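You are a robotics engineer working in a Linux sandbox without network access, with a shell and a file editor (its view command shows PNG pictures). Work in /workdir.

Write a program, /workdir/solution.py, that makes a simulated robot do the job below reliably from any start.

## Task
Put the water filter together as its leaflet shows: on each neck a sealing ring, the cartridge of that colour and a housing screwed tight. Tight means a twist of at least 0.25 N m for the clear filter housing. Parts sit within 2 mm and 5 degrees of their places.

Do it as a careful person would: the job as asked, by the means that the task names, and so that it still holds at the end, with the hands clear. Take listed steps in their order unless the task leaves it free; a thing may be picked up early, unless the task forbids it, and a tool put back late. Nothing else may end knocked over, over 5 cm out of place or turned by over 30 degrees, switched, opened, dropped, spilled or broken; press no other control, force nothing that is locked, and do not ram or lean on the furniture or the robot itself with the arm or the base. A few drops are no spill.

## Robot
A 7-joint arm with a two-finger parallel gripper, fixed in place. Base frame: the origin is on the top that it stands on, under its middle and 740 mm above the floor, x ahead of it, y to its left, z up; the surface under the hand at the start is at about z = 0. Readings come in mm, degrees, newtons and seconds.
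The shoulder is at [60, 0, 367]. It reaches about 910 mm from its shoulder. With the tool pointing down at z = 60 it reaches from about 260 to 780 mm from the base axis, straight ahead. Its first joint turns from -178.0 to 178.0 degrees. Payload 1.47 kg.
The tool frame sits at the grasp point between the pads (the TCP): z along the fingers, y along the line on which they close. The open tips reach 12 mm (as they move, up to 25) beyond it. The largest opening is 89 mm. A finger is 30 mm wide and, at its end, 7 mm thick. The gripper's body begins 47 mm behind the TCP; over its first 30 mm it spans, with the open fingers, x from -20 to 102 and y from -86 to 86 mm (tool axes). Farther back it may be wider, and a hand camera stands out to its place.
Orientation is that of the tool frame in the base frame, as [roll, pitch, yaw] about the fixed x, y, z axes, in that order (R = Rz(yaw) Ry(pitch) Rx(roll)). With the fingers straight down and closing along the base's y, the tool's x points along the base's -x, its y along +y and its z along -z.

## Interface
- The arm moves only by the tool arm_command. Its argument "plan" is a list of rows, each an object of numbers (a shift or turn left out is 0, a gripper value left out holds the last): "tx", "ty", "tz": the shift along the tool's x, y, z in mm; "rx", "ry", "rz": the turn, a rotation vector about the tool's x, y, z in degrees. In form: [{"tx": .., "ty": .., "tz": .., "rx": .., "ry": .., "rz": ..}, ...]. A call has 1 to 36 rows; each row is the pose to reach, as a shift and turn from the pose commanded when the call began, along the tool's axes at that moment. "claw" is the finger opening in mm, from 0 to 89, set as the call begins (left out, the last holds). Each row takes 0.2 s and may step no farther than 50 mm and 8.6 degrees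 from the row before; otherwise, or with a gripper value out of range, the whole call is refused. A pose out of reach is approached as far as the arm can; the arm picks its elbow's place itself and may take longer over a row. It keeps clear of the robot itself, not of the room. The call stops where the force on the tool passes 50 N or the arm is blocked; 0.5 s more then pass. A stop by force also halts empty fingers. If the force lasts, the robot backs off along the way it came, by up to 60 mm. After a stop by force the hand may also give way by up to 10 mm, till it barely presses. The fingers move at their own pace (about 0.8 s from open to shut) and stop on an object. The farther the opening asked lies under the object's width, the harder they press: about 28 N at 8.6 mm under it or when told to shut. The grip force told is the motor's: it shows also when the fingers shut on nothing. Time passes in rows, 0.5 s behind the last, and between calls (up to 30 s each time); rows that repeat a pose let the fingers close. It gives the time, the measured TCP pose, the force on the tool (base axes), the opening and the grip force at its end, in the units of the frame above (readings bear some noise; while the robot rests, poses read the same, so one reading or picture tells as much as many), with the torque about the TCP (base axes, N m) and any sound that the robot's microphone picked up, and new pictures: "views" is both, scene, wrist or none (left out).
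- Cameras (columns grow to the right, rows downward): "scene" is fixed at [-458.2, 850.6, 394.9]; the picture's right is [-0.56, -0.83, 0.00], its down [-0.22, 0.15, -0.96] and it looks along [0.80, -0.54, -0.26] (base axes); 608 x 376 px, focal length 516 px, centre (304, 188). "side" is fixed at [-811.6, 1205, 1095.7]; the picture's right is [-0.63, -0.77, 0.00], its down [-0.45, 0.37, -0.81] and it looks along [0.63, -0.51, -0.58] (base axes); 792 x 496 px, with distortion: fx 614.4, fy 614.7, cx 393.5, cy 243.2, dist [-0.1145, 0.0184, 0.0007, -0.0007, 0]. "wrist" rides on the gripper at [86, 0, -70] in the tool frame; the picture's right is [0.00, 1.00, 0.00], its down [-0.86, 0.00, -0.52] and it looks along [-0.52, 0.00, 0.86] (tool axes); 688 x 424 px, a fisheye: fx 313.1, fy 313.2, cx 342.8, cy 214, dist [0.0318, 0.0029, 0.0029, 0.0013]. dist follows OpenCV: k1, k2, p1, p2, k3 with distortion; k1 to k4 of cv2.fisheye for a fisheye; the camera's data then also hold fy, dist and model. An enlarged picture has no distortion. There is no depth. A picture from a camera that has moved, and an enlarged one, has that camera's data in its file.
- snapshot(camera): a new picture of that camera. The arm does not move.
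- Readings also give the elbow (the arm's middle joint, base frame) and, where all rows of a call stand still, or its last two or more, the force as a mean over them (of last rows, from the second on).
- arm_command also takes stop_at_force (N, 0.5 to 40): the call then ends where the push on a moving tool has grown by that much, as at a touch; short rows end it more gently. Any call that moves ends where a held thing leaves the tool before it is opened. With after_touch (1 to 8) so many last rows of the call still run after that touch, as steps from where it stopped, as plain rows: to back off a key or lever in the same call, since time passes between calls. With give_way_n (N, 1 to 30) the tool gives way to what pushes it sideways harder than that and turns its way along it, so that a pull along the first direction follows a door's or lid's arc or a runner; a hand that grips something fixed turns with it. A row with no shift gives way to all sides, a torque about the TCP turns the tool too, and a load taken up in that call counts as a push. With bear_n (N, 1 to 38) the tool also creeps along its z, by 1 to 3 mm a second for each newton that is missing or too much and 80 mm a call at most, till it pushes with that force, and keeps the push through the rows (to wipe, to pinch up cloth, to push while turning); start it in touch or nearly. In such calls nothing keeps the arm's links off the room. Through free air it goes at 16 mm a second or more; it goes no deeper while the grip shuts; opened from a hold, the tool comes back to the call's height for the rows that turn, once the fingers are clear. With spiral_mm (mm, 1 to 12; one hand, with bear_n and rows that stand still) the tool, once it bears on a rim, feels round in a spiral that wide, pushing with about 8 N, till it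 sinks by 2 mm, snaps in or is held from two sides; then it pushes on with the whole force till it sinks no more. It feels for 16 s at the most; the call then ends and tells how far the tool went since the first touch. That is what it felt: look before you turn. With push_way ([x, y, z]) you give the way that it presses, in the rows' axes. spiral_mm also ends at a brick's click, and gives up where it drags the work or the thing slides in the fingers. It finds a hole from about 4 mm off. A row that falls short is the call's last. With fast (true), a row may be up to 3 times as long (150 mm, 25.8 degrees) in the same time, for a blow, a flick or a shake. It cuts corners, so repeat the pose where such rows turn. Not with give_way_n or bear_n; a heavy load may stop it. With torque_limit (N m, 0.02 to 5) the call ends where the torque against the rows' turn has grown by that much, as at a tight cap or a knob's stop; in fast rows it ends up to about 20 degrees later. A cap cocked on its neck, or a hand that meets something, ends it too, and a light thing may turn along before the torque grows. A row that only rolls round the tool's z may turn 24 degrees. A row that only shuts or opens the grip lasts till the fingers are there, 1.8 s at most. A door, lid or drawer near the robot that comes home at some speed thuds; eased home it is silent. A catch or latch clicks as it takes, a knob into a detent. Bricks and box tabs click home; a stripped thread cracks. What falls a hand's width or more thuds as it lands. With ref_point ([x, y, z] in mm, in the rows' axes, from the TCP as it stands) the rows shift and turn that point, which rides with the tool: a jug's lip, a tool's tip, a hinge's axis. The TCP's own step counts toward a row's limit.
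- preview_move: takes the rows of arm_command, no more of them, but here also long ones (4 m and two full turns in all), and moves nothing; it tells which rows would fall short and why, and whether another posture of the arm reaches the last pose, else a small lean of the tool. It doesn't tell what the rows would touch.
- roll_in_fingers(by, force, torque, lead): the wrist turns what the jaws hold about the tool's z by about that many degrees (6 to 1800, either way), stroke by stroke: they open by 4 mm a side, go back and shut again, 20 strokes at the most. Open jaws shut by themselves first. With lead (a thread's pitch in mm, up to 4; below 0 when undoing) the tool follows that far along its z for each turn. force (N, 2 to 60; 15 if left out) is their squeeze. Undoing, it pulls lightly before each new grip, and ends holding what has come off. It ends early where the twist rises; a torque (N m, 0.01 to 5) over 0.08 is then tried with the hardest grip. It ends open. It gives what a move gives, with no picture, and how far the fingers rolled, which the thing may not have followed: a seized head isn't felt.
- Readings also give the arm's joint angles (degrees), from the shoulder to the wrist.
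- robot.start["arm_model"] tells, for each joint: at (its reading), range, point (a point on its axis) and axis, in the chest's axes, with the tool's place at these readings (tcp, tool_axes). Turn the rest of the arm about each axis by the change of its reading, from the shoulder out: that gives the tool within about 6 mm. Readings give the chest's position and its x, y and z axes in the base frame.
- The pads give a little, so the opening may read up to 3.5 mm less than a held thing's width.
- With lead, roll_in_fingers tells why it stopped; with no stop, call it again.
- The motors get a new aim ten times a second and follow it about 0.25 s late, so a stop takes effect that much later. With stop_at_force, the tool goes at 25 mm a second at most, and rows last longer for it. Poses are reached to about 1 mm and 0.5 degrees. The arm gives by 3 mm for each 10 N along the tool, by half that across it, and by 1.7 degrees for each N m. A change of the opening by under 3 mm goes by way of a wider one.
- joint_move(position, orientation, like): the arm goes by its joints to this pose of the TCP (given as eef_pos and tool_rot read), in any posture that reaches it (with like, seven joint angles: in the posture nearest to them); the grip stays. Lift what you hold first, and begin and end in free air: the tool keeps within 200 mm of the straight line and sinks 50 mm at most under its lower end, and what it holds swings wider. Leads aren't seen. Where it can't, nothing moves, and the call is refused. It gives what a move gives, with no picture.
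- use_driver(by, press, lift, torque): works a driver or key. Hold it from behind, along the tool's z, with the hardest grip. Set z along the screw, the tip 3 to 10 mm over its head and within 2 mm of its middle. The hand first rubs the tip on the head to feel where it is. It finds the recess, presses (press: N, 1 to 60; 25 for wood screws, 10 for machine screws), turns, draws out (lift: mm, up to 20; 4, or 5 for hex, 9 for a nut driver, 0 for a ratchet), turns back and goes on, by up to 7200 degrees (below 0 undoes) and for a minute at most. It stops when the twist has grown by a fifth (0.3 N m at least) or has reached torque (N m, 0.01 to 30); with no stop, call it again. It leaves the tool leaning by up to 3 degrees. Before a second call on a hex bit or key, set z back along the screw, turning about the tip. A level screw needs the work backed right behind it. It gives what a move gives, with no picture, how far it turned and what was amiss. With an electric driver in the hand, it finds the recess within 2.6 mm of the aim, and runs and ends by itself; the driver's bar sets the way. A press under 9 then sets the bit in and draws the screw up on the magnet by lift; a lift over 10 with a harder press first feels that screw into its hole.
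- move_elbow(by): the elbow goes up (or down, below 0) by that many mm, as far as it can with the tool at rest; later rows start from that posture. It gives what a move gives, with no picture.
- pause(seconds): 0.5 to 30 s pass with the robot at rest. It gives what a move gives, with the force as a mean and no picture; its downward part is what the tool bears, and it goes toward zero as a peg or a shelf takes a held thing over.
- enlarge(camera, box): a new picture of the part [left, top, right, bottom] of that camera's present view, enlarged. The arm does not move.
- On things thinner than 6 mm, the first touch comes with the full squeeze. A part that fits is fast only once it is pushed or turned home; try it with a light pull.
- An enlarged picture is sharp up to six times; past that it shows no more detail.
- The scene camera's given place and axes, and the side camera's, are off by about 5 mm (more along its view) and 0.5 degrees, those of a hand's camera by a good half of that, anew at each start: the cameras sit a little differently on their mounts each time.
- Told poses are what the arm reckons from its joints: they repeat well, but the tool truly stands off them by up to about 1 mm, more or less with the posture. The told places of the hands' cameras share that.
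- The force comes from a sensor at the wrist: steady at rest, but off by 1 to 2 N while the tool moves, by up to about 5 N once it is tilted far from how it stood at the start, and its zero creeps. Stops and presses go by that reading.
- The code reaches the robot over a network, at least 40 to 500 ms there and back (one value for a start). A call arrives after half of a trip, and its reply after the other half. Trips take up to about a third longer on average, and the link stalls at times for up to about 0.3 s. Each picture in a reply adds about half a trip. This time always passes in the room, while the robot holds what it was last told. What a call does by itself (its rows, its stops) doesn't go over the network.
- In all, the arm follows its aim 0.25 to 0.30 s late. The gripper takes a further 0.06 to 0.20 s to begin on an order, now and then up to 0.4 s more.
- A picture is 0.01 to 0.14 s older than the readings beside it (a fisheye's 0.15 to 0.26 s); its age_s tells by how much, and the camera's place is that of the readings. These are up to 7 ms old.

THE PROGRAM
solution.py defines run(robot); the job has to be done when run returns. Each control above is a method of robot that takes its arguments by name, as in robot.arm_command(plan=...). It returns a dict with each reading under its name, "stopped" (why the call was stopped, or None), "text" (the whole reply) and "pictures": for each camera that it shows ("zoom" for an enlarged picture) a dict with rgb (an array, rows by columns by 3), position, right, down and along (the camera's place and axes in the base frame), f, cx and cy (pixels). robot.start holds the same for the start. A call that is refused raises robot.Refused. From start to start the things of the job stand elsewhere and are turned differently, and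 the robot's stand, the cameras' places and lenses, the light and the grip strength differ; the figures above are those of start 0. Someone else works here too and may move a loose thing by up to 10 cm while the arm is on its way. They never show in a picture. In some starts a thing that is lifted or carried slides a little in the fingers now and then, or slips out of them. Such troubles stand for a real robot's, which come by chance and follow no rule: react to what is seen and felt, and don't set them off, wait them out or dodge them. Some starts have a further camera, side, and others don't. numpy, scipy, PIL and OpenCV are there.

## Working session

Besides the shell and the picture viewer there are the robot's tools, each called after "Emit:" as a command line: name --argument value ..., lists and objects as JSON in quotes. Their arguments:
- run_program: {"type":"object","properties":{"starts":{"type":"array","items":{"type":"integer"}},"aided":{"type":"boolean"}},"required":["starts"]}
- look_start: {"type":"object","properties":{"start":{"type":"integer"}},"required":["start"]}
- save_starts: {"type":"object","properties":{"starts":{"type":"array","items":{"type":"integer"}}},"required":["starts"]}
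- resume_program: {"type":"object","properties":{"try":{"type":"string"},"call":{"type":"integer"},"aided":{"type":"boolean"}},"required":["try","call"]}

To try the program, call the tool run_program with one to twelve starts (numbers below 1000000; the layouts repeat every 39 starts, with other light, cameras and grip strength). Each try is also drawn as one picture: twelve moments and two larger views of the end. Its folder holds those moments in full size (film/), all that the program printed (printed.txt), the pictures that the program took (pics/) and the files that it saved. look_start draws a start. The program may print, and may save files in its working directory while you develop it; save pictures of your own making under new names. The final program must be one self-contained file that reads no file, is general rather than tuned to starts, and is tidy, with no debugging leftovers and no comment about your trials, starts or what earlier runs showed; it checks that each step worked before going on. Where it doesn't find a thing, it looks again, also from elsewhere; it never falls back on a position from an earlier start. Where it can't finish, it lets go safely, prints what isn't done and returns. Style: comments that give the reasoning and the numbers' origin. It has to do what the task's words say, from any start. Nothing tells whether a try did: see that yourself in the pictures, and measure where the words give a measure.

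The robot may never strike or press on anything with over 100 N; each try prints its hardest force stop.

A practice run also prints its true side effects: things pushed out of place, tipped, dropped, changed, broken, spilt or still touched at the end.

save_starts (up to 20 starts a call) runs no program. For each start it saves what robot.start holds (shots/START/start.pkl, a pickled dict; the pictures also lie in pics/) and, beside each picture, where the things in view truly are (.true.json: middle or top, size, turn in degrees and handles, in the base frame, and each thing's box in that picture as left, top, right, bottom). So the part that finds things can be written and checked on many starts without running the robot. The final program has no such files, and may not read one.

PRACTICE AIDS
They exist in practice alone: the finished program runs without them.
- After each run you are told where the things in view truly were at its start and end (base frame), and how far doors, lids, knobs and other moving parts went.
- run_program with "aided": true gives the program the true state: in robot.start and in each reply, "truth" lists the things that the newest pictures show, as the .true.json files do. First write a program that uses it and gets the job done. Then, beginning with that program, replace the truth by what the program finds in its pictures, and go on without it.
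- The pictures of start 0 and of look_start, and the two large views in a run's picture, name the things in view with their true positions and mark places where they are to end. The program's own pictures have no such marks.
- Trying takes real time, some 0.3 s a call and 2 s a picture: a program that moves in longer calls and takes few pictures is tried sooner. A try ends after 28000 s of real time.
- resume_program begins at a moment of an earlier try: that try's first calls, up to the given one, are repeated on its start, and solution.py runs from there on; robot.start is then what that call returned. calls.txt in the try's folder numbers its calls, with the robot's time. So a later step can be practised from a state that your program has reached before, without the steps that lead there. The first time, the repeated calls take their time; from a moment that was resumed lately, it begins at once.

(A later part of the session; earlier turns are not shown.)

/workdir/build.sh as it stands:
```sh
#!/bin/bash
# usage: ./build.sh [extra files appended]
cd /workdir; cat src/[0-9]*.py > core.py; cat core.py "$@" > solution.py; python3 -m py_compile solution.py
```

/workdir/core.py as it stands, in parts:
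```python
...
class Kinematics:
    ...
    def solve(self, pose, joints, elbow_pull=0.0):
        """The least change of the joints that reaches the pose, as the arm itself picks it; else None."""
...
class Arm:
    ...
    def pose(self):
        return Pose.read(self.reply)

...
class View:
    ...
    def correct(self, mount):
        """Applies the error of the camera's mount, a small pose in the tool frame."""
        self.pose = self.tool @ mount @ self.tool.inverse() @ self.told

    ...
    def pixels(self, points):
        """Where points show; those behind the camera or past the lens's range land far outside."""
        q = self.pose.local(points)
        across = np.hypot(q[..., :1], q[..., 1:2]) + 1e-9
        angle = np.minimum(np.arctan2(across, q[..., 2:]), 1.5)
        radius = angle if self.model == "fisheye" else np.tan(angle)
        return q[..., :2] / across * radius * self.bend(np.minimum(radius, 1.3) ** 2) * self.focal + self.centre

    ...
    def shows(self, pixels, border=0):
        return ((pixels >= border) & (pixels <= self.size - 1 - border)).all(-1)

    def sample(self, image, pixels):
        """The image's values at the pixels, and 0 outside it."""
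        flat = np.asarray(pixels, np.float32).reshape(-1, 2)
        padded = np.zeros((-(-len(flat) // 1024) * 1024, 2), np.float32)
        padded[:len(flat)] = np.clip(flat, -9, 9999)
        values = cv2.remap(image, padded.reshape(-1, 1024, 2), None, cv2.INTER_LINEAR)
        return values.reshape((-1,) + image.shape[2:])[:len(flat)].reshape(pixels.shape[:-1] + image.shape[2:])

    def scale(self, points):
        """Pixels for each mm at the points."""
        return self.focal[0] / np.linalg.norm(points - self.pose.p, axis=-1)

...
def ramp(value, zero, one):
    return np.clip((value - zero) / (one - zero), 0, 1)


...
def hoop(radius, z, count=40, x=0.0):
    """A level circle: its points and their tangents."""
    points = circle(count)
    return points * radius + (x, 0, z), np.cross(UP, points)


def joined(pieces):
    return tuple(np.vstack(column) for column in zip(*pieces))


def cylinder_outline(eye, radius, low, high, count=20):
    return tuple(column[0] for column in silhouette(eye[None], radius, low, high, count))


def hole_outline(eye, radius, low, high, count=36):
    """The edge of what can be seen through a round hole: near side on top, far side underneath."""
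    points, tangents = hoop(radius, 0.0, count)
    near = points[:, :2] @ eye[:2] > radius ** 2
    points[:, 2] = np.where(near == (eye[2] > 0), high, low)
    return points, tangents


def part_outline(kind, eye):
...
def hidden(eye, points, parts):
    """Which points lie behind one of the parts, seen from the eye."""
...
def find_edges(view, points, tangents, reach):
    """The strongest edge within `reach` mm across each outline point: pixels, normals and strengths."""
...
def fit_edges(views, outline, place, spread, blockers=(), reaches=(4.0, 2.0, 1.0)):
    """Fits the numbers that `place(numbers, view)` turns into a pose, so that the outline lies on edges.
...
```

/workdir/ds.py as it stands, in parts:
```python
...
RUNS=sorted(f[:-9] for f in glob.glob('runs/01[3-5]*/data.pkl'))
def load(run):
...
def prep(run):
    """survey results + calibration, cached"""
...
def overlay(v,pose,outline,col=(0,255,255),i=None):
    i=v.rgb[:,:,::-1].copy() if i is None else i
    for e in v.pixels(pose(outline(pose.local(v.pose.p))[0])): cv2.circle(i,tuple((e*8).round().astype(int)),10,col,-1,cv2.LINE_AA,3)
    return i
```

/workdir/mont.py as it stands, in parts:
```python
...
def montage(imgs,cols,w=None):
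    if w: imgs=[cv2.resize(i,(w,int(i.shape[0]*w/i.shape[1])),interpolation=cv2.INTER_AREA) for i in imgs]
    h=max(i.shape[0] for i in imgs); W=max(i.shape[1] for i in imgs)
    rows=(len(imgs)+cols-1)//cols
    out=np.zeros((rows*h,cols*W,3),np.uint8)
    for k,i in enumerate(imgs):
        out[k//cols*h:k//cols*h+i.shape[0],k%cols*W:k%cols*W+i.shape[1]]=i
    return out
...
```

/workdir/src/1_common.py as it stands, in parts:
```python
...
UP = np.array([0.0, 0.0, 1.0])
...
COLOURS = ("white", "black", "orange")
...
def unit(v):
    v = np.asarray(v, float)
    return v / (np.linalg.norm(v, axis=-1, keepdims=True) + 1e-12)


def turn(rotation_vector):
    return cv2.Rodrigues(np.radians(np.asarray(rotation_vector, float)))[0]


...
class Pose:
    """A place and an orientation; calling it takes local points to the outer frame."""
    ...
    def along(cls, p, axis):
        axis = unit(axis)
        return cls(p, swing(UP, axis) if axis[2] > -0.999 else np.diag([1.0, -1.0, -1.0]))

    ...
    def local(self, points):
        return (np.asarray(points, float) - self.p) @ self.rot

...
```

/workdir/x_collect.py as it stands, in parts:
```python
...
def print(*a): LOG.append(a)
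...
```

```bash
cd /workdir && cat src/6_measure.py src/7_pilot.py
```

```text
# ---------------------------------------------------------------- measuring by edges

def hoop(radius, z, count=40, x=0.0):
    """A level circle: its points and their tangents."""
    points = circle(count)
    return points * radius + (x, 0, z), np.cross(UP, points)


def joined(pieces):
    return tuple(np.vstack(column) for column in zip(*pieces))


def cylinder_outline(eye, radius, low, high, count=20):
    return tuple(column[0] for column in silhouette(eye[None], radius, low, high, count))


def hole_outline(eye, radius, low, high, count=36):
    """The edge of what can be seen through a round hole: near side on top, far side underneath."""
    points, tangents = hoop(radius, 0.0, count)
    near = points[:, :2] @ eye[:2] > radius ** 2
    points[:, 2] = np.where(near == (eye[2] > 0), high, low)
    return points, tangents


def part_outline(kind, eye):
    radius, length = SIZE[kind]
    low, high = -length / 2, length / 2
    if kind == "ring":
        return joined([cylinder_outline(eye, radius, low, high), hole_outline(eye, RING_INNER, low, high)])
    if kind == "housing":
        sides = tuple(column[40:] for column in cylinder_outline(eye, TUBE_RADIUS, low + 25, high - 14))
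        return joined([cylinder_outline(eye, COLLAR_RADIUS, low, low + COLLAR_LENGTH), sides,
                       cylinder_outline(eye, BUTTON_RADIUS, high - BUTTON_LENGTH, high, 10)])
    return cylinder_outline(eye, radius, low, high)


def base_outline(eye):
    """The labels' borders, and of each neck's rim the edges with something else behind them."""
    pieces = []
    for x in NECK_X:
        for along in (0, 1):
            half = LABEL_HALF[[along, 1 - along]]
            border = grid(np.linspace(-0.8, 0.8, int(half[0] * 0.6)) * half[0], (-half[1], half[1]), [0])[:, [along, 1 - along, 2]]
            pieces.append((border + (x, LABEL_Y, DECK), np.tile(np.eye(3)[along], (len(border), 1))))
        for radius, side in ((NECK_INNER, 1), (NECK_OUTER, -1)):
            points, tangents = hoop(radius, RIM, 36, x)
            keep = side * (points[:, :2] - (x, 0)) @ unit(eye[:2] - (x, 0)) > 3
            pieces.append((points[keep], tangents[keep]))
    return joined(pieces)


def hidden(eye, points, parts):
    """Which points lie behind one of the parts, seen from the eye."""
    rays = (points[:, None] + unit(eye - points)[:, None] * np.arange(2.0, 170, 5)[:, None]).reshape(-1, 3)
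    behind = np.zeros(len(points), bool)
    for part in parts:
        local = part.pose.local(rays)
        inside = cylinder_distance(local, part.radius, -part.length / 2, part.length / 2) < 1.5
        if part.kind == "ring":
            inside &= np.hypot(local[:, 0], local[:, 1]) > RING_INNER - 1
        behind |= inside.reshape(len(points), -1).any(1)
    return behind


def find_edges(view, points, tangents, reach):
    """The strongest edge within `reach` mm across each outline point: pixels, normals and strengths."""
    pixels, scale = view.pixels(points), view.scale(points)[:, None]
    along = unit(view.pixels(points + 0.3 * tangents) - pixels)
    normals = along[:, ::-1] * (1, -1)

    def profile(image, middles, offsets):
        line = middles[:, None] + normals[:, None] * offsets[..., None]
        return sum(view.sample(image, line + (along * scale * side)[:, None]) for side in (-0.5, 0, 0.5)) / 3

    # A change of hue counts more than one of brightness, which shadows give too.
    shares = np.linspace(-1, 1, 41)
    change = np.linalg.norm(np.gradient(profile(view.tones, pixels, shares * reach * scale), axis=1) * (1, 1, 0.35), axis=2)
    best = np.argmax(change * (1 - 0.5 * shares ** 2), axis=1)
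    strength = change[np.arange(len(points)), best] / (reach * scale[:, 0] / 20)
    pixels = pixels + normals * (shares[best] * reach)[:, None] * scale
    # Logarithms draw an edge toward its dark side, so it is placed halfway between the plain colours.
    offsets = np.linspace(-4, 4, 17)
    colours = profile(view.rgb.astype(np.float32), pixels, offsets[None])
    step = colours[:, -3:].mean(1) - colours[:, :3].mean(1)
    way = np.einsum("mkc,mc->mk", colours - colours[:, :3].mean(1, keepdims=True), step) / ((step ** 2).sum(1, keepdims=True) + 1e-6)
    shift = np.clip((0.5 - np.clip(way, 0, 1).mean(1)) * 8.5, -2.5, 2.5)
    return pixels + normals * shift[:, None], normals, strength


def fit_edges(views, outline, place, spread, blockers=(), reaches=(4.0, 2.0, 1.0)):
    """Fits the numbers that `place(numbers, view)` turns into a pose, so that the outline lies on edges.

    `spread` tells how far each number may be off 0. Each picture may also shift by some
    0.4 mm, as the arm's reckoning does. Gives the numbers and the share of the outline that fits.
    """
    count, spread = len(spread), np.r_[spread, np.full(3 * len(views), 0.4)]

    def pose_in(x, index):
        numbers = x * spread
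        return place(numbers[:count], views[index]).shifted(numbers[count + 3 * index:][:3])

    def misses(x):
        return np.concatenate([((views[index].pixels(pose_in(x, index)(points)) - edges) * normals).sum(1)
                               for index, (points, edges, normals) in enumerate(marks)])

    x = np.zeros(len(spread))
    for reach in reaches:
        marks, weights = [], []
        for index, view in enumerate(views):
            pose = pose_in(x, index)
            points, tangents = outline(pose.local(view.pose.p))
            pixels = view.pixels(pose(points))
            seen = view.shows(pixels, 8) & (view.sample(view.free, pixels) > 0.9) & ~hidden(view.pose.p, pose(points), blockers)
            points, tangents = points[seen], tangents[seen]
            edges, normals, strength = find_edges(view, pose(points), tangents @ pose.rot.T, reach)
            marks.append((points, edges, normals / view.scale(pose(points))[:, None]))
            weights.append(ramp(strength, 0.006, 0.02))
        weights = np.concatenate(weights)
        if len(weights) < 15:
            return x[:count] * spread[:count], 0.0
        # Misses beyond a quarter of the reach belong to other edges and count ever less.
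        soft = reach / 4
        x = least_squares(lambda x: np.r_[weights * soft / 0.5 * np.arctan(misses(x) / soft), x], x, max_nfev=12).x
    return x[:count] * spread[:count], float((weights * (np.abs(misses(x)) < 0.6)).mean())


def nudge(numbers):
    """Three shifts and a rotation vector as a pose."""
    return Pose(numbers[:3], turn(numbers[3:6]))


def fit_part(views, part, blockers=(), shift=6.0, angle=8.0):
    """The part's pose from close-ups, and how well it fits."""
    def place(numbers, _=None):
        return part.pose @ nudge(np.r_[numbers, 0])

    numbers, quality = fit_edges(views, lambda eye: part_outline(part.kind, eye), place, [shift] * 3 + [angle] * 2,
                                 blockers, (6.0, 4.0, 2.0, 1.0))
    return place(numbers), quality


def fit_base(views, base, blockers=()):
    def place(numbers, _=None):
        return base @ nudge(np.r_[numbers[:3], 0, 0, numbers[3]])

    numbers, quality = fit_edges(views, base_outline, place, (4, 4, 0.3, 2), blockers)
    return place(numbers), quality


def fit_mount(views, base, blockers=()):
    """The error of the camera's mount, from pictures of the base taken with the hand turned different ways."""
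    def mount(numbers):
        return Pose(CAMERA) @ nudge(numbers) @ Pose(-CAMERA)

    def moved(numbers):
        return base @ nudge(np.r_[numbers[6:9], 0, 0, numbers[9]])

    def place(numbers, view):
        return view.tool @ mount(numbers).inverse() @ view.tool.inverse() @ moved(numbers)

    numbers, quality = fit_edges(views, base_outline, place, [2.5] * 3 + [0.4] * 3 + [5, 5, 0.5, 2], blockers, (7.0, 5.0, 3.0, 2.0, 1.0))
    return mount(numbers), moved(numbers), quality


# ---------------------------------------------------------------- getting about

CAMERA = np.array([86.0, 0.0, -70.0])
# Things are looked at 22 degrees off the tool's z: near the picture's middle, above the fingers.
SIGHT = np.array([-np.sin(np.radians(22)), 0.0, np.cos(np.radians(22))])
# The TCP stays under this height, so that the wrist passes under the shelf.
CEILING = 400.0


def raised(pose, height):
    """The pose lifted to a height, and drawn inward if the arm (700 mm to the wrist) needs that."""
    pose = pose.shifted(UP * max(0.0, height - pose.p[2]))
    wrist = pose((0, 0, -247)) - AXIS
    excess = np.hypot(*wrist[:2]) - np.sqrt(700.0 ** 2 - (wrist[2] - 367) ** 2)
    return pose.shifted(-heading(bearing(wrist)) * excess) if excess > 0 and height == pose.p[2] else pose


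class Pilot(Arm):
    """The arm with its knowledge of the room: plans clear ways and takes pictures."""

    def __init__(self, robot):
        super().__init__(robot)
        self.room = Room()
        self.mount = Pose()
        self.held = None
        self.camera = Pose.read(robot.start).inverse() @ View(robot.start["pictures"]["wrist"]).told
        self.lens = robot.start["pictures"]["wrist"]

    def balls(self, opening, held=None):
        """The hand as balls in the tool frame, with a part whose pose is given in that frame."""
        found = [finger_balls(opening), PALM_BALLS]
        if held is not None:
            points = held.outline_points()
            found.append(np.c_[points, np.zeros(len(points))])
        return np.vstack(found)

    def reaches(self, path, joints):
        """The joints at the path's end if the arm can follow it with its links clear, else None."""
        track = self.kinematics.track(path[1::2] + path[-1:], joints)
        if track is None or any(self.room.clearance(self.kinematics.link_balls(j)) < 10 for j in track):
            return None
        return track[-1]

    def comfortable(self, pose):
        """Whether the elbow-up posture reaches the pose, its links clear and its elbow not far back."""
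        joints = self.kinematics.posture(pose)
        return joints is not None and joints[1] > -50 and self.room.clearance(self.kinematics.link_balls(joints)) > 15

    def route(self, goal, step):
        """The lowest clear way to the goal: up, across and down. None if there is none."""
        balls = self.balls(self.opening, self.held)

        def gap(pose):
            return self.room.clearance(placed(balls, pose))

        start = self.aim
        margins = [min(15.0, gap(pose) - 1) for pose in (start, goal)]
        for height in np.arange(min(start.p[2], goal.p[2]), CEILING + 1, 20.0):
            first, last = raised(start, height), raised(goal, height)
            legs = straight(start, first, 20.0), sweep(first, last, 20.0), straight(last, goal, 20.0)
            if any(gap(pose) < margin for leg, margin in zip(legs, (margins[0], 15.0, margins[1]))
                   for pose in leg if margin < 15 or min(np.linalg.norm(pose.p - end.p) for end in (start, goal)) > 1):
                continue
            path = straight(start, first, step) + sweep(first, last, step) + straight(last, goal, step)
            if self.reaches(path, self.joints) is not None and self.can_follow(path):
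                return path
        return None

    def travel(self, goal):
        """Goes to the goal by a clear way; False if there is none."""
        # Left alone, the elbow drifts sideways from move to move.
        if abs(self.joints[2]) > 25:
            j0 = self.joints; t0 = self.reply["time"]; p0 = self.pose.p
            self.take_reply(self.robot.move_elbow(by=200))
            LOG.append(('elbow', j0[:3], self.joints[:3], self.reply["time"] - t0, self.pose.p - p0, self.reply['text'][:100]))
        path = self.route(goal, 45.0 if self.held is None else 25.0)
        if path is not None:
            self.follow(path)
        return path is not None

    def unfold(self):
        """Rises over the leaflet and brings the elbow up, the posture that all ways are planned for."""
        swung_out = abs(self.joints[2]) > 45
        self.go(self.aim.shifted(UP * max(0.0, (CEILING - 20 if swung_out else 320) - self.aim.p[2])))
        if not swung_out:
            return
        goal = Pose(self.aim.p, tool_down(bearing(self.aim.p - AXIS)))
        orientation = Rotation.from_matrix(goal.rot).as_euler("xyz", degrees=True)
        try:
            self.take_reply(self.robot.joint_move(position=goal.p.tolist(), orientation=orientation.tolist(),
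                                                  like=self.kinematics.posture(goal).tolist()))
        except self.robot.Refused:
            self.take_reply(self.robot.move_elbow(by=300))
        self.rejoin()

    def viewpoints(self, target, distance, side, leans):
        """Tool poses that show the target, those with the camera nearest to the bearing `side` first."""
        outward = bearing(target - AXIS)
        choices = [(abs(wrap(outward + twist - side)) + 25 * rank, outward + twist, lean)
                   for twist in range(-150, 151, 15) for rank, lean in enumerate(leans)]
        for _, camera_side, lean in sorted(choices):
            rot = tool_down(camera_side, lean)
            pose = Pose(target - rot @ (CAMERA + SIGHT * distance), rot)
            if (pose.p[2] < CEILING and abs(lean_and_twist(pose)[1]) < 160 and flat_distance(pose.p, AXIS) > 230
                    and self.room.clearance(placed(self.balls(self.opening, self.held), pose)) > 15):
                yield pose

    def face(self, target, distance, side, leans=(0, 15, -15, 30, -30, 45)):
        """Brings the camera to a distance from the target; False if it can't get there."""
        reachable = filter(self.comfortable, self.viewpoints(target, distance, side, leans))
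        return any(self.travel(pose) for pose in itertools.islice(reachable, 6))

    def wrist_view(self, picture):
        view = View(picture, self.pose, self.opening)
        view.correct(self.mount)
        return view

    def snapshot(self):
        return self.wrist_view(self.robot.snapshot(camera="wrist")["pictures"]["wrist"])

    def close_up(self, points, margin=12.0):
        """An enlarged picture of the points with a margin in mm round them."""
        whole = View(self.lens)
        whole.pose = self.pose @ self.mount @ self.camera
        pixels = whole.pixels(points)
        spare = margin * whole.focal[0] / np.linalg.norm(points - whole.pose.p, axis=1).min()
        low = np.clip(pixels.min(0) - spare, 0, whole.size - 40)
        high = np.clip(pixels.max(0) + spare, low + 40, whole.size)
        box = [int(value) for value in np.r_[low, high]]
        return self.wrist_view(self.robot.enlarge(camera="wrist", box=box)["pictures"]["zoom"])
```

```bash
cd /workdir; cat ds.py t_part.py x_collect.py show.py mont.py; ls runs
```

```text
import pickle,glob,numpy as np,core,meas2
from core import *
np.set_printoptions(suppress=True,precision=2,linewidth=170)
def unplain(o):
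    if isinstance(o,tuple) and len(o)==3 and isinstance(o[0],str) and o[0]=='pose': return Pose(o[1],o[2])
    if isinstance(o,dict): return {k:unplain(v) for k,v in o.items()}
    if isinstance(o,(list,tuple)): return type(o)(unplain(v) for v in o)
    return o
def mkview(d):
    pic=dict(rgb=d['rgb'],position=d['told'].p,right=d['told'].rot[:,0],down=d['told'].rot[:,1],along=d['told'].rot[:,2],f=d['focal'][0],fy=d['focal'][1],cx=d['centre'][0],cy=d['centre'][1],model=d['model'],dist=d['lens'])
    return View(pic,d['tool'],d['opening'])
def tpart(t):
    kind='ring' if 'sealing' in t['name'] else 'housing' if 'hous' in t['name'] else t['name'].split()[0]
    return Part(kind,Pose.along(t['centre'],heading(t['yaw']+90) if t['tilt']>20 else UP))
RUNS=sorted(f[:-9] for f in glob.glob('runs/01[3-5]*/data.pkl'))
def load(run):
    d=unplain(pickle.load(open(run+'/data.pkl','rb'))); s=int(run.split('start')[1])
    d['s']=s; d['survey']=[mkview(v) for v in d['survey']]; d['base']=[mkview(v) for v in d['base']]
    d['parts']=[(tpart(t),[mkview(v) for v in vs]) for k,t,vs in d['parts']]
    o,R=meas2.frame(s%39); d['board']=Pose(o,R); d['tbase']=d['board']@Pose((-15,-60,0))
    T=list(d['truth'].values())
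    d['tparts']=[tpart(t) for t in T if any(k in t['name'] for k in('sealing','cartr','hous'))]
    d['tleaf']=[t for t in T if 'leaf' in t['name']]
    return d
import os
def prep(run):
    """survey results + calibration, cached"""
    d=load(run); V=d['survey']; f=run+'/prep.pkl'
    if os.path.exists(f): g,room,found=pickle.load(open(f,'rb'))
    else:
        room=Room(); room.surveyed=True
        room.board=find_board(V,d['board']); g=white_balance(V,room.board)
        for v in V: v.gain=g
        room.base=find_base(V,room.board); room.leaflet=find_leaflet(V,room.board); room.napkin=find_napkin(V,room.board)
        masks=[open_mask(v,room) for v in V]
        found=[p for kind,n in (('ring',3),('white',1),('black',1),('orange',1),('housing',3)) for p,m in find_parts(V,masks,room,kind,n)]
        pickle.dump((g,room,found),open(f,'wb'))
    for v in V+d['base']+[v for p,vs in d['parts'] for v in vs]: v.gain=g
    d['room']=room; d['found']=found
    return d
def overlay(v,pose,outline,col=(0,255,255),i=None):
    i=v.rgb[:,:,::-1].copy() if i is None else i
    for e in v.pixels(pose(outline(pose.local(v.pose.p))[0])): cv2.circle(i,tuple((e*8).round().astype(int)),10,col,-1,cv2.LINE_AA,3)
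    return i
from ds import *
from mont import montage
import time,sys,collections
ims=[]; R=collections.defaultdict(list); out=[]
for run in RUNS:
    d=prep(run)
    if not os.path.exists(run+'/cal.pkl'): continue
    m,b=pickle.load(open(run+'/cal.pkl','rb'))
    for tp,V in d['parts']:
        if len(V)<2: continue
        for v in V: v.correct(m)
        p=min((q for q in d['found'] if q.kind==tp.kind),key=lambda q:np.linalg.norm(q.pose.p-tp.pose.p))
        t=time.time(); pose,q=fit_part(V,p,[o for o in d['found'] if o is not p]); t=time.time()-t
        p2=Part(p.kind,pose); e=pose.p-tp.pose.p; tilt=abs(min(p2.tilt,180-p2.tilt)-tp.tilt)
        R[p.kind+(' lying' if tp.tilt>20 else '')].append((q,np.hypot(*e[:2]),e[2],tilt,t))
        if q>0.5 and np.linalg.norm(e)<3: out.append((p.kind,pose,V))
        if np.linalg.norm(e)>2.5 or tilt>2.5 or q<0.6:
            print(d['s'],p.kind,'q%.2f'%q,e,round(tilt,1)); ims+=[overlay(v,pose,lambda eye:part_outline(p.kind,eye)) for v in V]
for k,r in R.items(): print(k,len(r),'median',np.median(r,0),'min',np.min(r,0),'max',np.max(r,0))
pickle.dump(out,open('/tmp/fits.pkl','wb'))
if ims: cv2.imwrite('m.png',montage(ims[:16],4,420))


import pickle, time
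LOG = []
def print(*a): LOG.append(a)
def run(robot):
    pilot = Pilot(robot); room = pilot.room
    room.board = find_board([View(p) for p in robot.start["pictures"].values()])
    print('board', room.board.p, room.board.yaw, pilot.joints)
    out = {'start': robot.start, 'survey': [], 'base': [], 'parts': [], 'truth': {}}
    pilot.unfold(); print('unfolded', pilot.joints, pilot.pose.p)
    spots = [(-380, -130), (-380, 130), (-130, 100), (-130, -100), (120, -30), (150, 130), (370, 100), (370, -100)]
    if room.board.local(pilot.pose.p)[0] > 0: spots.reverse()
    for x, y in spots:
        target = room.board((x, y, 0)); t = time.time()
        ok = pilot.face(target, 410, bearing(target - AXIS), (20, 5, -10, -25))
        print((x, y), ok, pilot.pose.p, pilot.joints, round(time.time() - t, 1))
        if ok:
            r = robot.snapshot(camera='wrist'); out['survey'].append(pilot.wrist_view(r['pictures']['wrist']).__dict__)
            for th in r['truth']: out['truth'][(th['name'], tuple(th['centre']))] = th
    th = list(out['truth'].values())
    for t in th:
        c = np.array(t['centre'], float)
        if 'base' in t['name']:
            room.base = Pose.flat(*Pose.flat(c[0], c[1], t['yaw'])((-30, 6, 0))[:2], t['yaw'])
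        elif 'leaflet' in t['name']:
            room.leaflet = Pose.flat(*(c - room.board.rot[:, 1] * 97)[:2], room.board.yaw)
        elif 'ring' in t['name'] or 'cartr' in t['name'] or 'hous' in t['name']:
            kind = 'ring' if 'sealing' in t['name'] else 'housing' if 'hous' in t['name'] else t['name'].split()[0]
            room.loose.append(Part(kind, Pose(c)))
            room.loose[-1].truth = t
    room.surveyed = True
    outward = bearing(room.base.p - AXIS)
    necks = np.array([room.base((x + dx, y, 50)) for x in (-85, 85) for dx in (-25, 25) for y in (-48, 25)])
    for tw in (-110, 0, 110):
        ok = pilot.face(room.neck(1, 50), 215, outward + tw)
        print('base', tw, ok, pilot.pose.p, pilot.joints)
        if ok: out['base'].append(pilot.close_up(necks).__dict__)
    parts = [p for p in room.loose if p.kind != 'ring'] + [p for p in room.loose if p.kind == 'ring'][:1]
    for part in sorted(parts, key=lambda p: bearing(p.pose.p - AXIS)):
        views = []
        box = part.pose.p + grid(*[(-1, 1)] * 3) * (45 if part.truth['tilt'] > 20 else np.array([part.radius, part.radius, part.length / 2]))
        lying = part.truth['tilt'] > 20 and part.kind != 'housing'
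        for tw in (-50, 50):
            if lying: ok = pilot.face(part.pose.p, 210, part.truth['yaw'] + tw * 1.8, (-20, -5, 10))
            else: ok = pilot.face(part.pose.p, 210, bearing(part.pose.p - AXIS) + tw)
            print(part.kind, tw, ok, pilot.pose.p, pilot.joints)
            if ok: views.append(pilot.close_up(box).__dict__)
        out['parts'].append((part.kind, part.truth, views))
    def plain(o):
        if isinstance(o, Pose): return ('pose', o.p, o.rot)
        if isinstance(o, dict): return {k: plain(v) for k, v in o.items()}
        if isinstance(o, (list, tuple)): return type(o)(plain(v) for v in o)
        return o
    open('log.txt','w').write('\n'.join(' '.join(map(str,l)) for l in LOG))
    pickle.dump(plain(out), open('data.pkl', 'wb'))
import sys,glob,cv2
from mont import montage
d=sys.argv[1]; d=sorted(glob.glob('runs/*'))[-1] if d=='last' else d
fs=sorted(glob.glob(d+'/pics/*'+sys.argv[2]+'*.png'))
if len(sys.argv)>5: fs=eval('fs['+sys.argv[5]+']')
ims=[]
for f in fs:
    i=cv2.imread(f); cv2.putText(i,f.split('/')[-1][:3],(5,30),0,1,(0,255,255),2); ims.append(i)
print(d,len(fs)); cv2.imwrite('m.png',montage(ims,int(sys.argv[3]),int(sys.argv[4])))
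import sys,pickle,cv2,numpy as np
def montage(imgs,cols,w=None):
    if w: imgs=[cv2.resize(i,(w,int(i.shape[0]*w/i.shape[1])),interpolation=cv2.INTER_AREA) for i in imgs]
    h=max(i.shape[0] for i in imgs); W=max(i.shape[1] for i in imgs)
    rows=(len(imgs)+cols-1)//cols
    out=np.zeros((rows*h,cols*W,3),np.uint8)
    for k,i in enumerate(imgs):
        out[k//cols*h:k//cols*h+i.shape[0],k%cols*W:k%cols*W+i.shape[1]]=i
    return out
if __name__=='__main__':
    cam=sys.argv[1]; ims=[]
    for s in sys.argv[2:]:
        st=pickle.load(open(f'shots/{s}/start.pkl','rb'))
        im=st['pictures'][cam]['rgb'][:,:,::-1].copy()
        cv2.putText(im,s,(10,25),0,0.8,(0,255,255),2)
        ims.append(im)
    cv2.imwrite('m.png',montage(ims,3))
003_start0
004_start0
005_start0
006_start0
007_start0
008_start0
009_start0
009_start10
010_start0
011_start0
012_start21
013_start29
013_start5
014_start0
014_start16
014_start2
014_start21
014_start26
014_start28
014_start29
014_start31
014_start32
014_start38
014_start4
014_start6
015_start104
015_start39
015_start68
```

View /workdir/start0/pics/000_side.png

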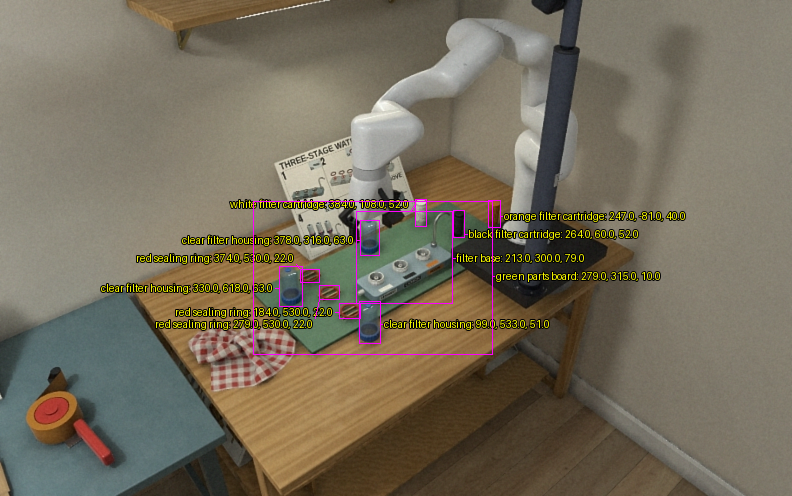

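```bash
cd /workdir && ./build.sh && cat > t_h.py <<'EOF'
from ds import *
from mont import montage
ims=[]
for run in RUNS[:6]:
    d=prep(run)
    if not os.path.exists(run+'/cal.pkl'): continue
    m,b=pickle.load(open(run+'/cal.pkl','rb'))
    for tp,V in d['parts']:
        if len(V)<2 or tp.kind!='housing': continue
        for v in V: v.correct(m)
        ims.append(overlay(V[0],tp.pose,lambda eye:part_outline('housing',eye)))
        print(d['s'],tp.pose.p,tp.tilt)
cv2.imwrite('m.png',montage(ims[:6],3,600))
EOF
python3 t_h.py
```

```text
5 [ 644. -279.   63.] 0.00011459665254114654
5 [ 610. -197.   63.] 0.00011459665254114654
16 [537. -56.  63.] 0.00011459665254114654
16 [359. 136.  63.] 0.00011459665254114654
16 [212. 180.  26.] 89.99999999991002
2 [ 335. -108.   63.] 0.00011459665254114654
2 [552. -27.  63.] 0.00011459665254114654
2 [350. 162.  63.] 0.00011459665254114654
21 [  97. -343.   63.] 0.00011459665254114654
21 [ 326. -472.   51.] 0.00011459665254114654
21 [298. -89.  51.] 0.00011459665254114654
26 [ 364. -158.   63.] 0.00011459665254114654
26 [472. 130.  63.] 0.00011459665254114654
26 [320. 257.  25.] 89.99999999991002
28 [ 618. -426.   63.] 0.00011459665254114654
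28 [ 768. -473.   25.] 89.99999999991002
28 [664. -91.  51.] 0.00011459665254114654
```

View /workdir/m.png

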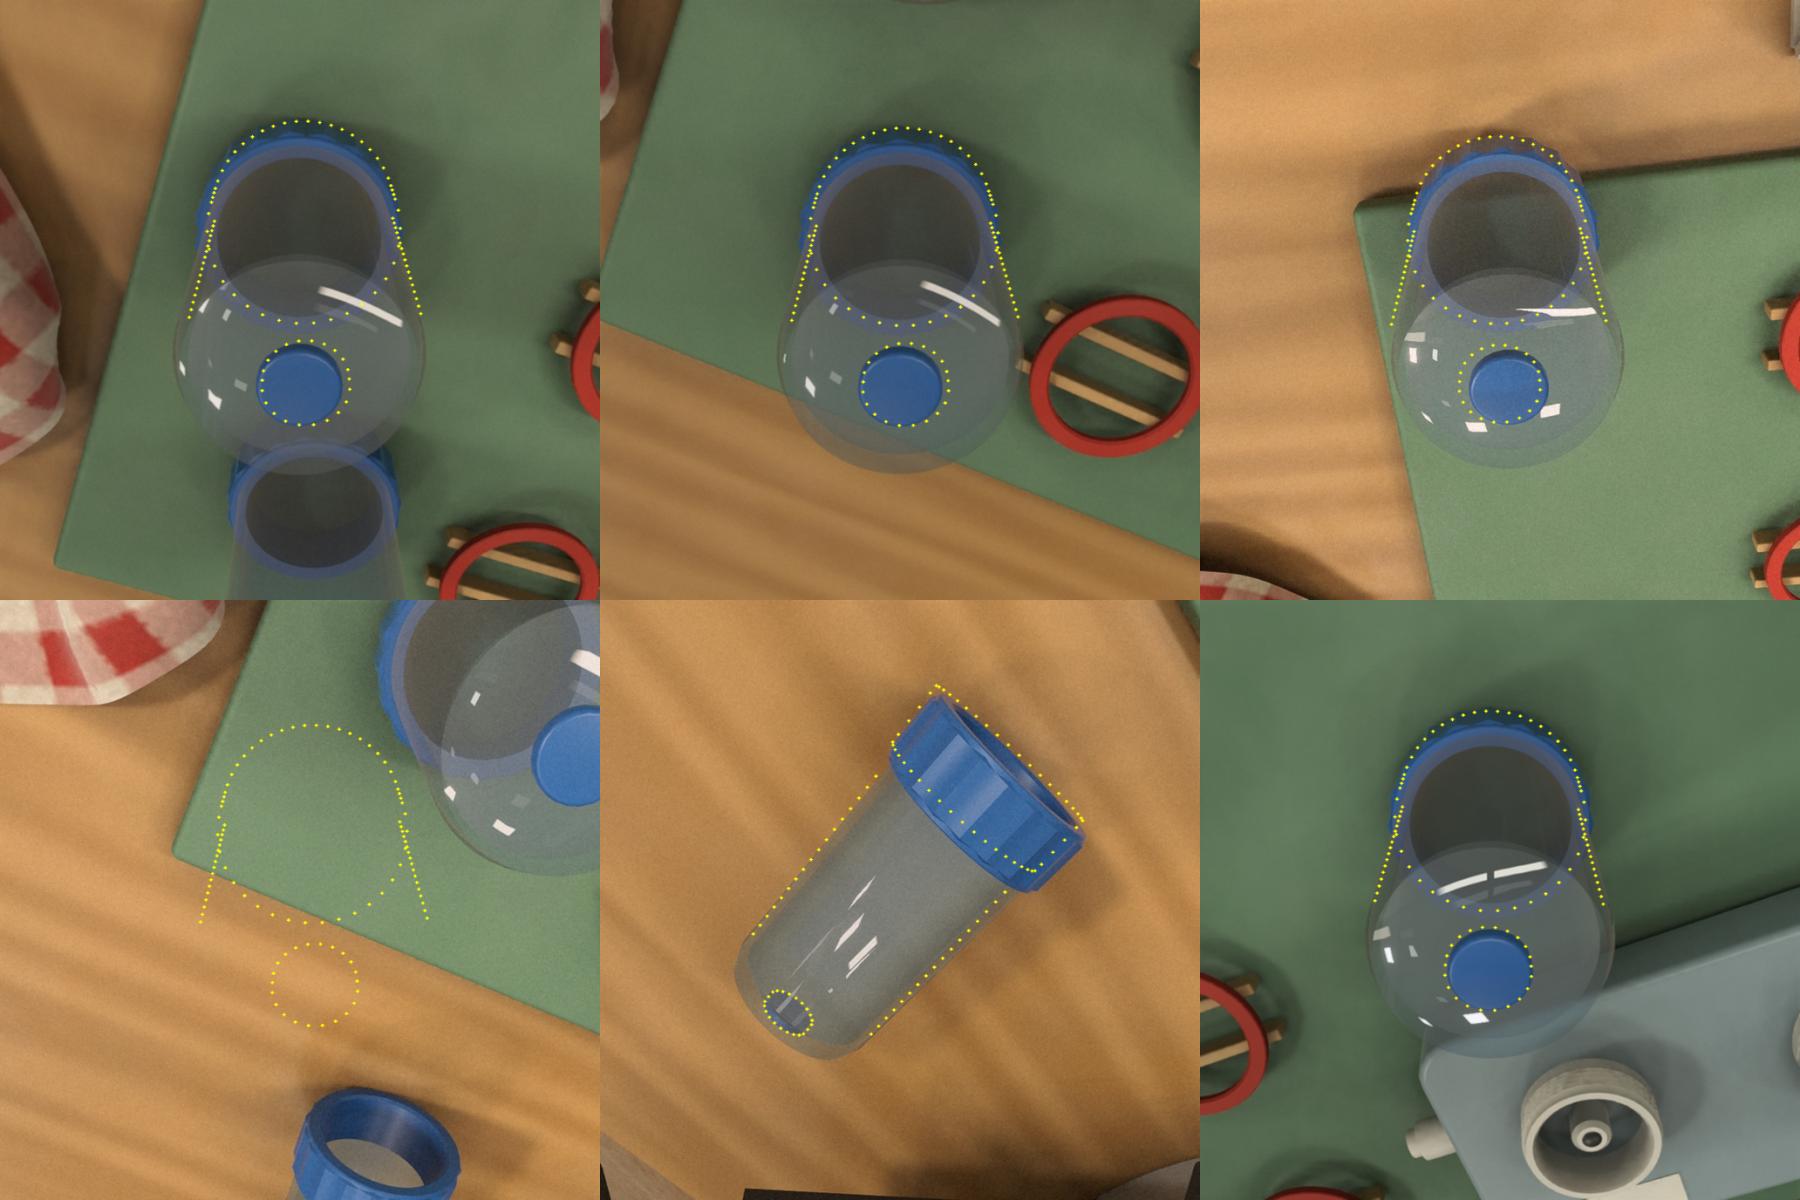

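```bash
cd /workdir && cat > t_h.py <<'EOF'
from ds import *
from mont import montage
ims=[]
for run in RUNS:
    d=prep(run)
    if not os.path.exists(run+'/cal.pkl'): continue
    m,b=pickle.load(open(run+'/cal.pkl','rb'))
    for tp,V in d['parts']:
        if len(V)<2 or tp.kind!='housing' or tp.tilt<20: continue
        for v in V: ims.append(v.rgb[:,:,::-1])
        print(d['s'],tp.pose.p,tp.tilt)
cv2.imwrite('m.png',montage(ims[:6],3,640))
EOF
python3 t_h.py
```

```text
16 [212. 180.  26.] 89.99999999991002
26 [320. 257.  25.] 89.99999999991002
28 [ 768. -473.   25.] 89.99999999991002
31 [ 719. -475.   25.] 89.99999999991002
31 [659. -35.  26.] 89.99999999991002
4 [524. 634.  26.] 89.99999999990999
```

View /workdir/m.png

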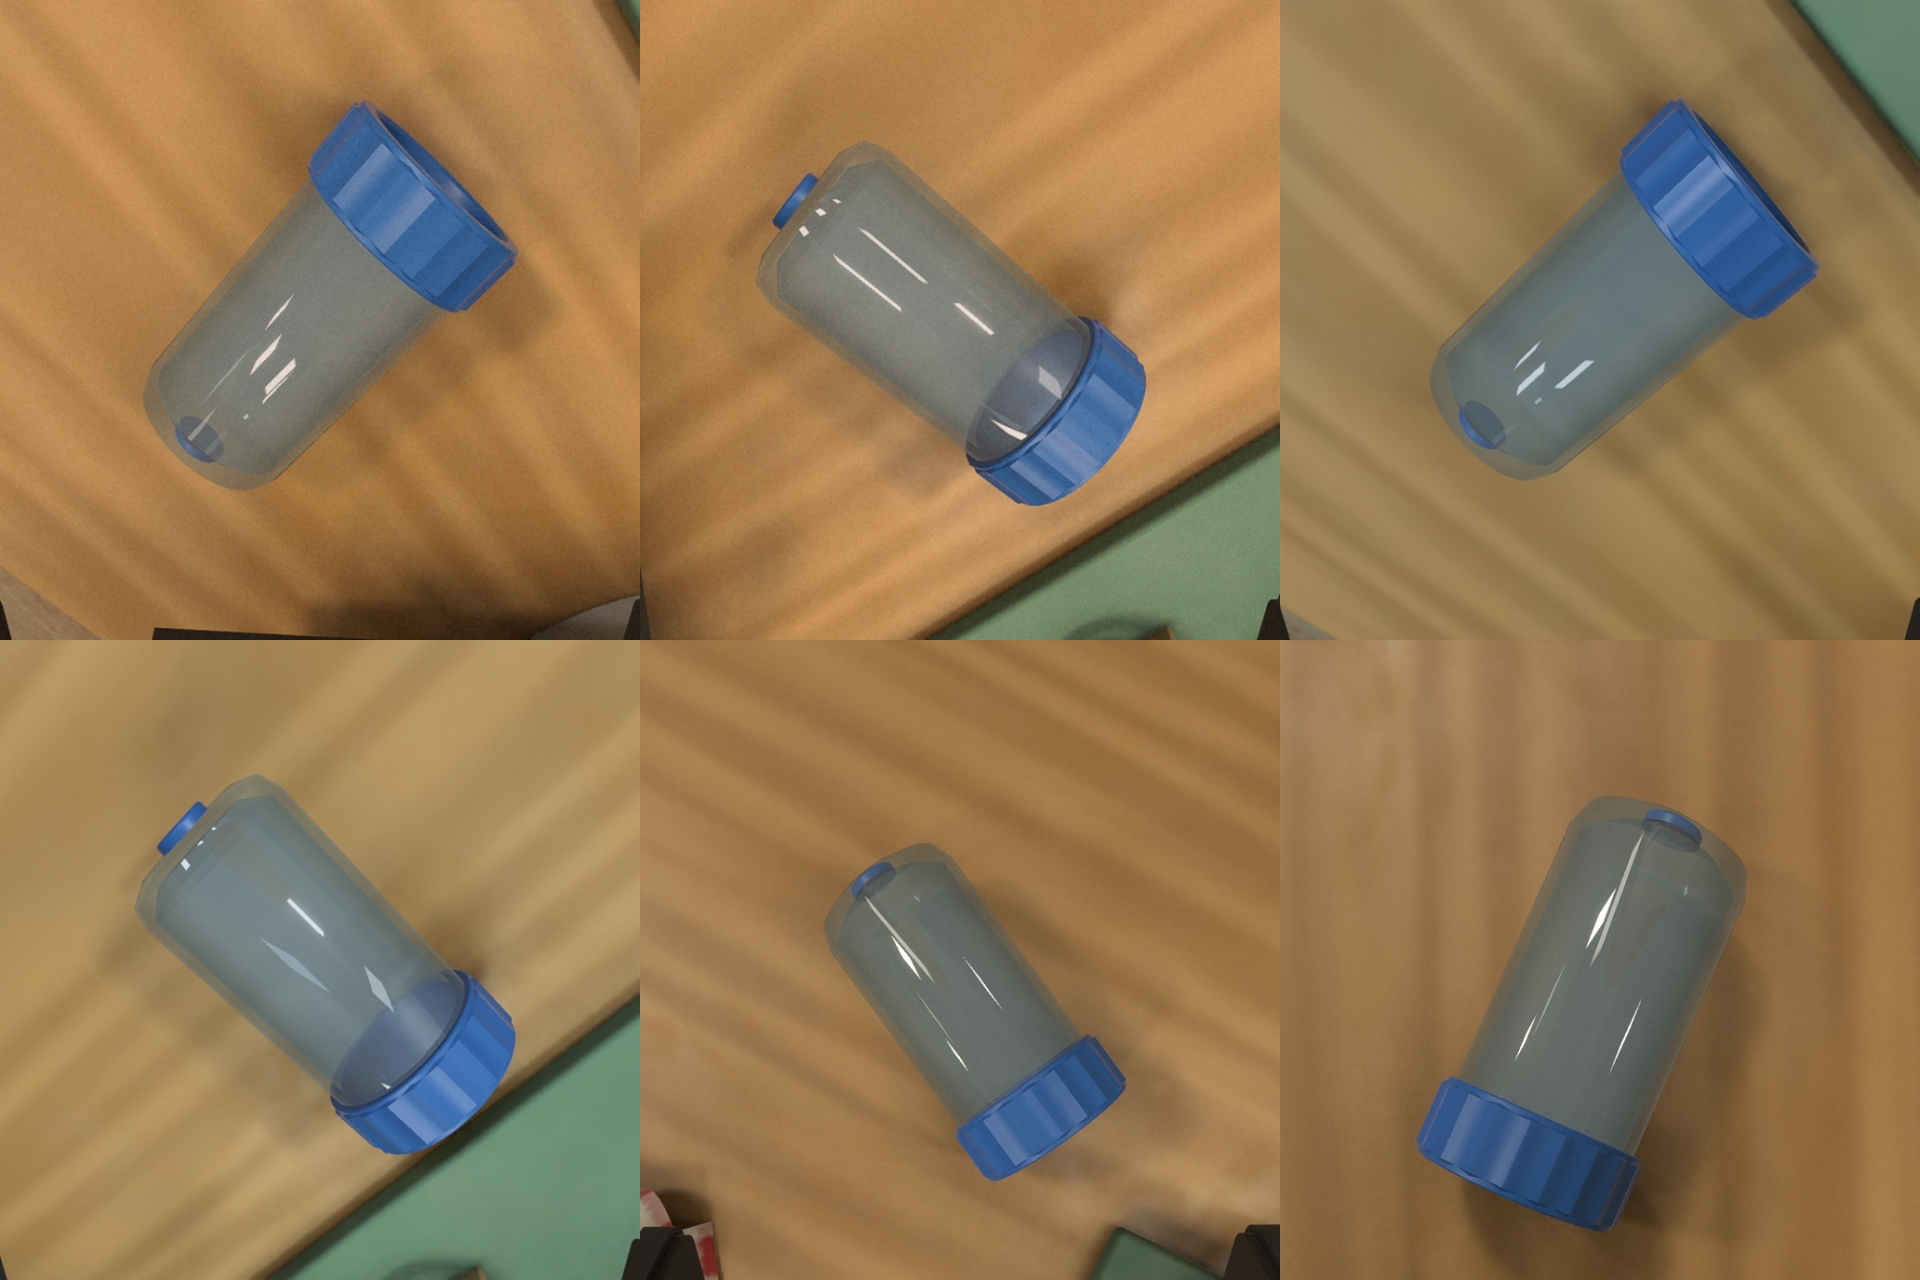

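```bash
cd /workdir && cat > t_dim.py <<'EOF'
from ds import *
from mont import montage
import sys,collections
def out_h(eye,D):
    Rc,lo,hi,Ri,Rb,zb,Rbut,blo,bhi=D
    sides=tuple(c[40:] for c in cylinder_outline(eye,Ri,-26,37))
    pcs=[cylinder_outline(eye,Rc,lo,hi),sides,cylinder_outline(eye,Rbut,blo,bhi,10)]
    pcs.append(hoop(Rb,zb if eye[2]>0 else lo,30))
    return joined(pcs)
def out_c(eye,D):
    R,lo,hi=D
    return cylinder_outline(eye,R,lo,hi)
def out_r(eye,D):
    R,Ri,lo,hi=D
    return joined([cylinder_outline(eye,R,lo,hi),hole_outline(eye,Ri,lo,hi)])
kind=sys.argv[1]
out,D0={'housing':(out_h,[26,-51,-33,21.5,21,-33,7.3,48,51]),'cart':(out_c,[16,-40,40]),'ring':(out_r,[26.5,21.4,-2,2])}[kind]
D0=np.array(D0,float)
inst=[]
for run in RUNS:
    d=prep(run)
    if not os.path.exists(run+'/cal.pkl'): continue
    m,b=pickle.load(open(run+'/cal.pkl','rb'))
    for tp,V in d['parts']:
        if len(V)<2 or (tp.kind if tp.kind not in COLOURS else 'cart')!=kind: continue
        for v in V: v.correct(m)
        p=min((q for q in d['found'] if q.kind==tp.kind),key=lambda q:np.linalg.norm(q.pose.p-tp.pose.p))
        if np.linalg.norm(p.pose.p-tp.pose.p)>12: continue
        ax=UP if tp.tilt<20 else unit(p.pose.z*(1,1,0))
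        z=tp.pose.p[2] if tp.tilt<20 or kind!='housing' else 25.5
        inst.append(dict(s=d['s'],V=V,pose=Pose.along(np.r_[tp.pose.p[:2],z+b.p[2]],ax),lying=tp.tilt>20,bl=[o for o in d['found'] if o is not p],kind=tp.kind))
print(len(inst))
D=D0.copy()
for it,reach in enumerate((4,3,2,1.2,1.2)):
    H=np.eye(len(D))*0.05; g=np.zeros(len(D)); Q=[]
    for I in inst:
        # pose: flat shifts + yaw, with dims fixed
        P=I['pose']
        def place(n,_=None): return Pose(P.p+(n[0],n[1],n[2]),turn(UP*n[3])@P.rot@turn((n[4],n[5],0)))
        n,q=fit_edges(I['V'],lambda eye:out(eye,D),place,[3,3,0.01,4 if I['lying'] else 0.01,.01,.01],I['bl'],(reach,)); I['pose']=P=place(n); Q.append(q); I['q']=q
        J=[];r=[]
        for v in I['V']:
            eye=P.local(v.pose.p); pts,tan=out(eye,D); px=v.pixels(P(pts))
            seen=v.shows(px,8)&(v.sample(v.free,px)>0.9)&~hidden(v.pose.p,P(pts),I['bl'])
            e,nm,st=find_edges(v,P(pts[seen]),tan[seen]@P.rot.T,reach); nm=nm/v.scale(P(pts[seen]))[:,None]
            f=lambda D,sh=np.zeros(3):((v.pixels(P(out(eye,D)[0][seen])+sh)-e)*nm).sum(1)
            r0=f(D); w=ramp(st,0.006,0.02)/(1+(r0/(reach/4))**2)
            cols=[(f(D+np.eye(len(D))[k]*0.01)-r0)/0.01 for k in range(len(D))]+[(f(D,np.eye(3)[k]*0.01)-r0)/0.01 for k in range(2)]
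            J.append(np.array(cols).T*w[:,None]); r.append(r0*w)
        J=np.vstack(J); r=np.concatenate(r); A=J[:,:-2]; B=J[:,-2:]
        A=A-B@np.linalg.lstsq(B,A,rcond=None)[0]
        H+=A.T@A; g+=A.T@r
    D=D-np.linalg.solve(H,g); print(reach,D,'q',np.median(Q),np.min(Q))
ims=[overlay(I['V'][0],I['pose'],lambda eye:out(eye,D)) for I in sorted(inst,key=lambda I:I['q'])[:3]+[I for I in inst if I['lying']][:3]]
cv2.imwrite('m_%s.png'%kind,montage(ims,3,600))
EOF
(python3 t_dim.py housing > /tmp/h.txt &  python3 t_dim.py cart; python3 t_dim.py ring; wait; cat /tmp/h.txt)
```

```text
39
4 [ 15.84 -39.61  39.33] q 0.9386792452830188 0.6695564122196404
3 [ 15.83 -39.54  39.25] q 0.9575471698113207 0.8490566037735849
2 [ 15.83 -39.54  39.23] q 0.9764150943396226 0.8726415094339622
1.2 [ 15.84 -39.55  39.22] q 0.9905660377358491 0.889003575201813
1.2 [ 15.84 -39.55  39.22] q 0.9905660377358491 0.8753166964886655
13
4 [27.12 21.49 -1.52  1.42] q 1.0 1.0
3 [27.15 21.5  -1.49  1.44] q 1.0 1.0
2 [27.15 21.51 -1.46  1.46] q 1.0 1.0
1.2 [27.14 21.5  -1.42  1.51] q 1.0 1.0
1.2 [27.14 21.5  -1.4   1.53] q 1.0 1.0
38
4 [ 26.61 -50.48 -32.43  21.67  21.35 -31.82   7.72  47.99  50.81] q 0.4052907011159462 0.05793517755554694
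3 [ 26.8  -50.37 -32.41  21.55  21.46 -31.4    7.82  47.91  50.58] q 0.7631218858869315 0.05636369426918848
2 [ 26.86 -50.33 -32.48  21.47  21.47 -31.27   7.84  47.82  50.46] q 0.900380243312079 0.06225569340671353
1.2 [ 26.88 -50.29 -32.51  21.46  21.47 -31.22   7.85  47.77  50.41] q 0.9442692034209296 0.07133832108267428
1.2 [ 26.89 -50.27 -32.54  21.45  21.47 -31.2    7.85  47.74  50.38] q 0.9460384514909632 0.07307333249814069
```

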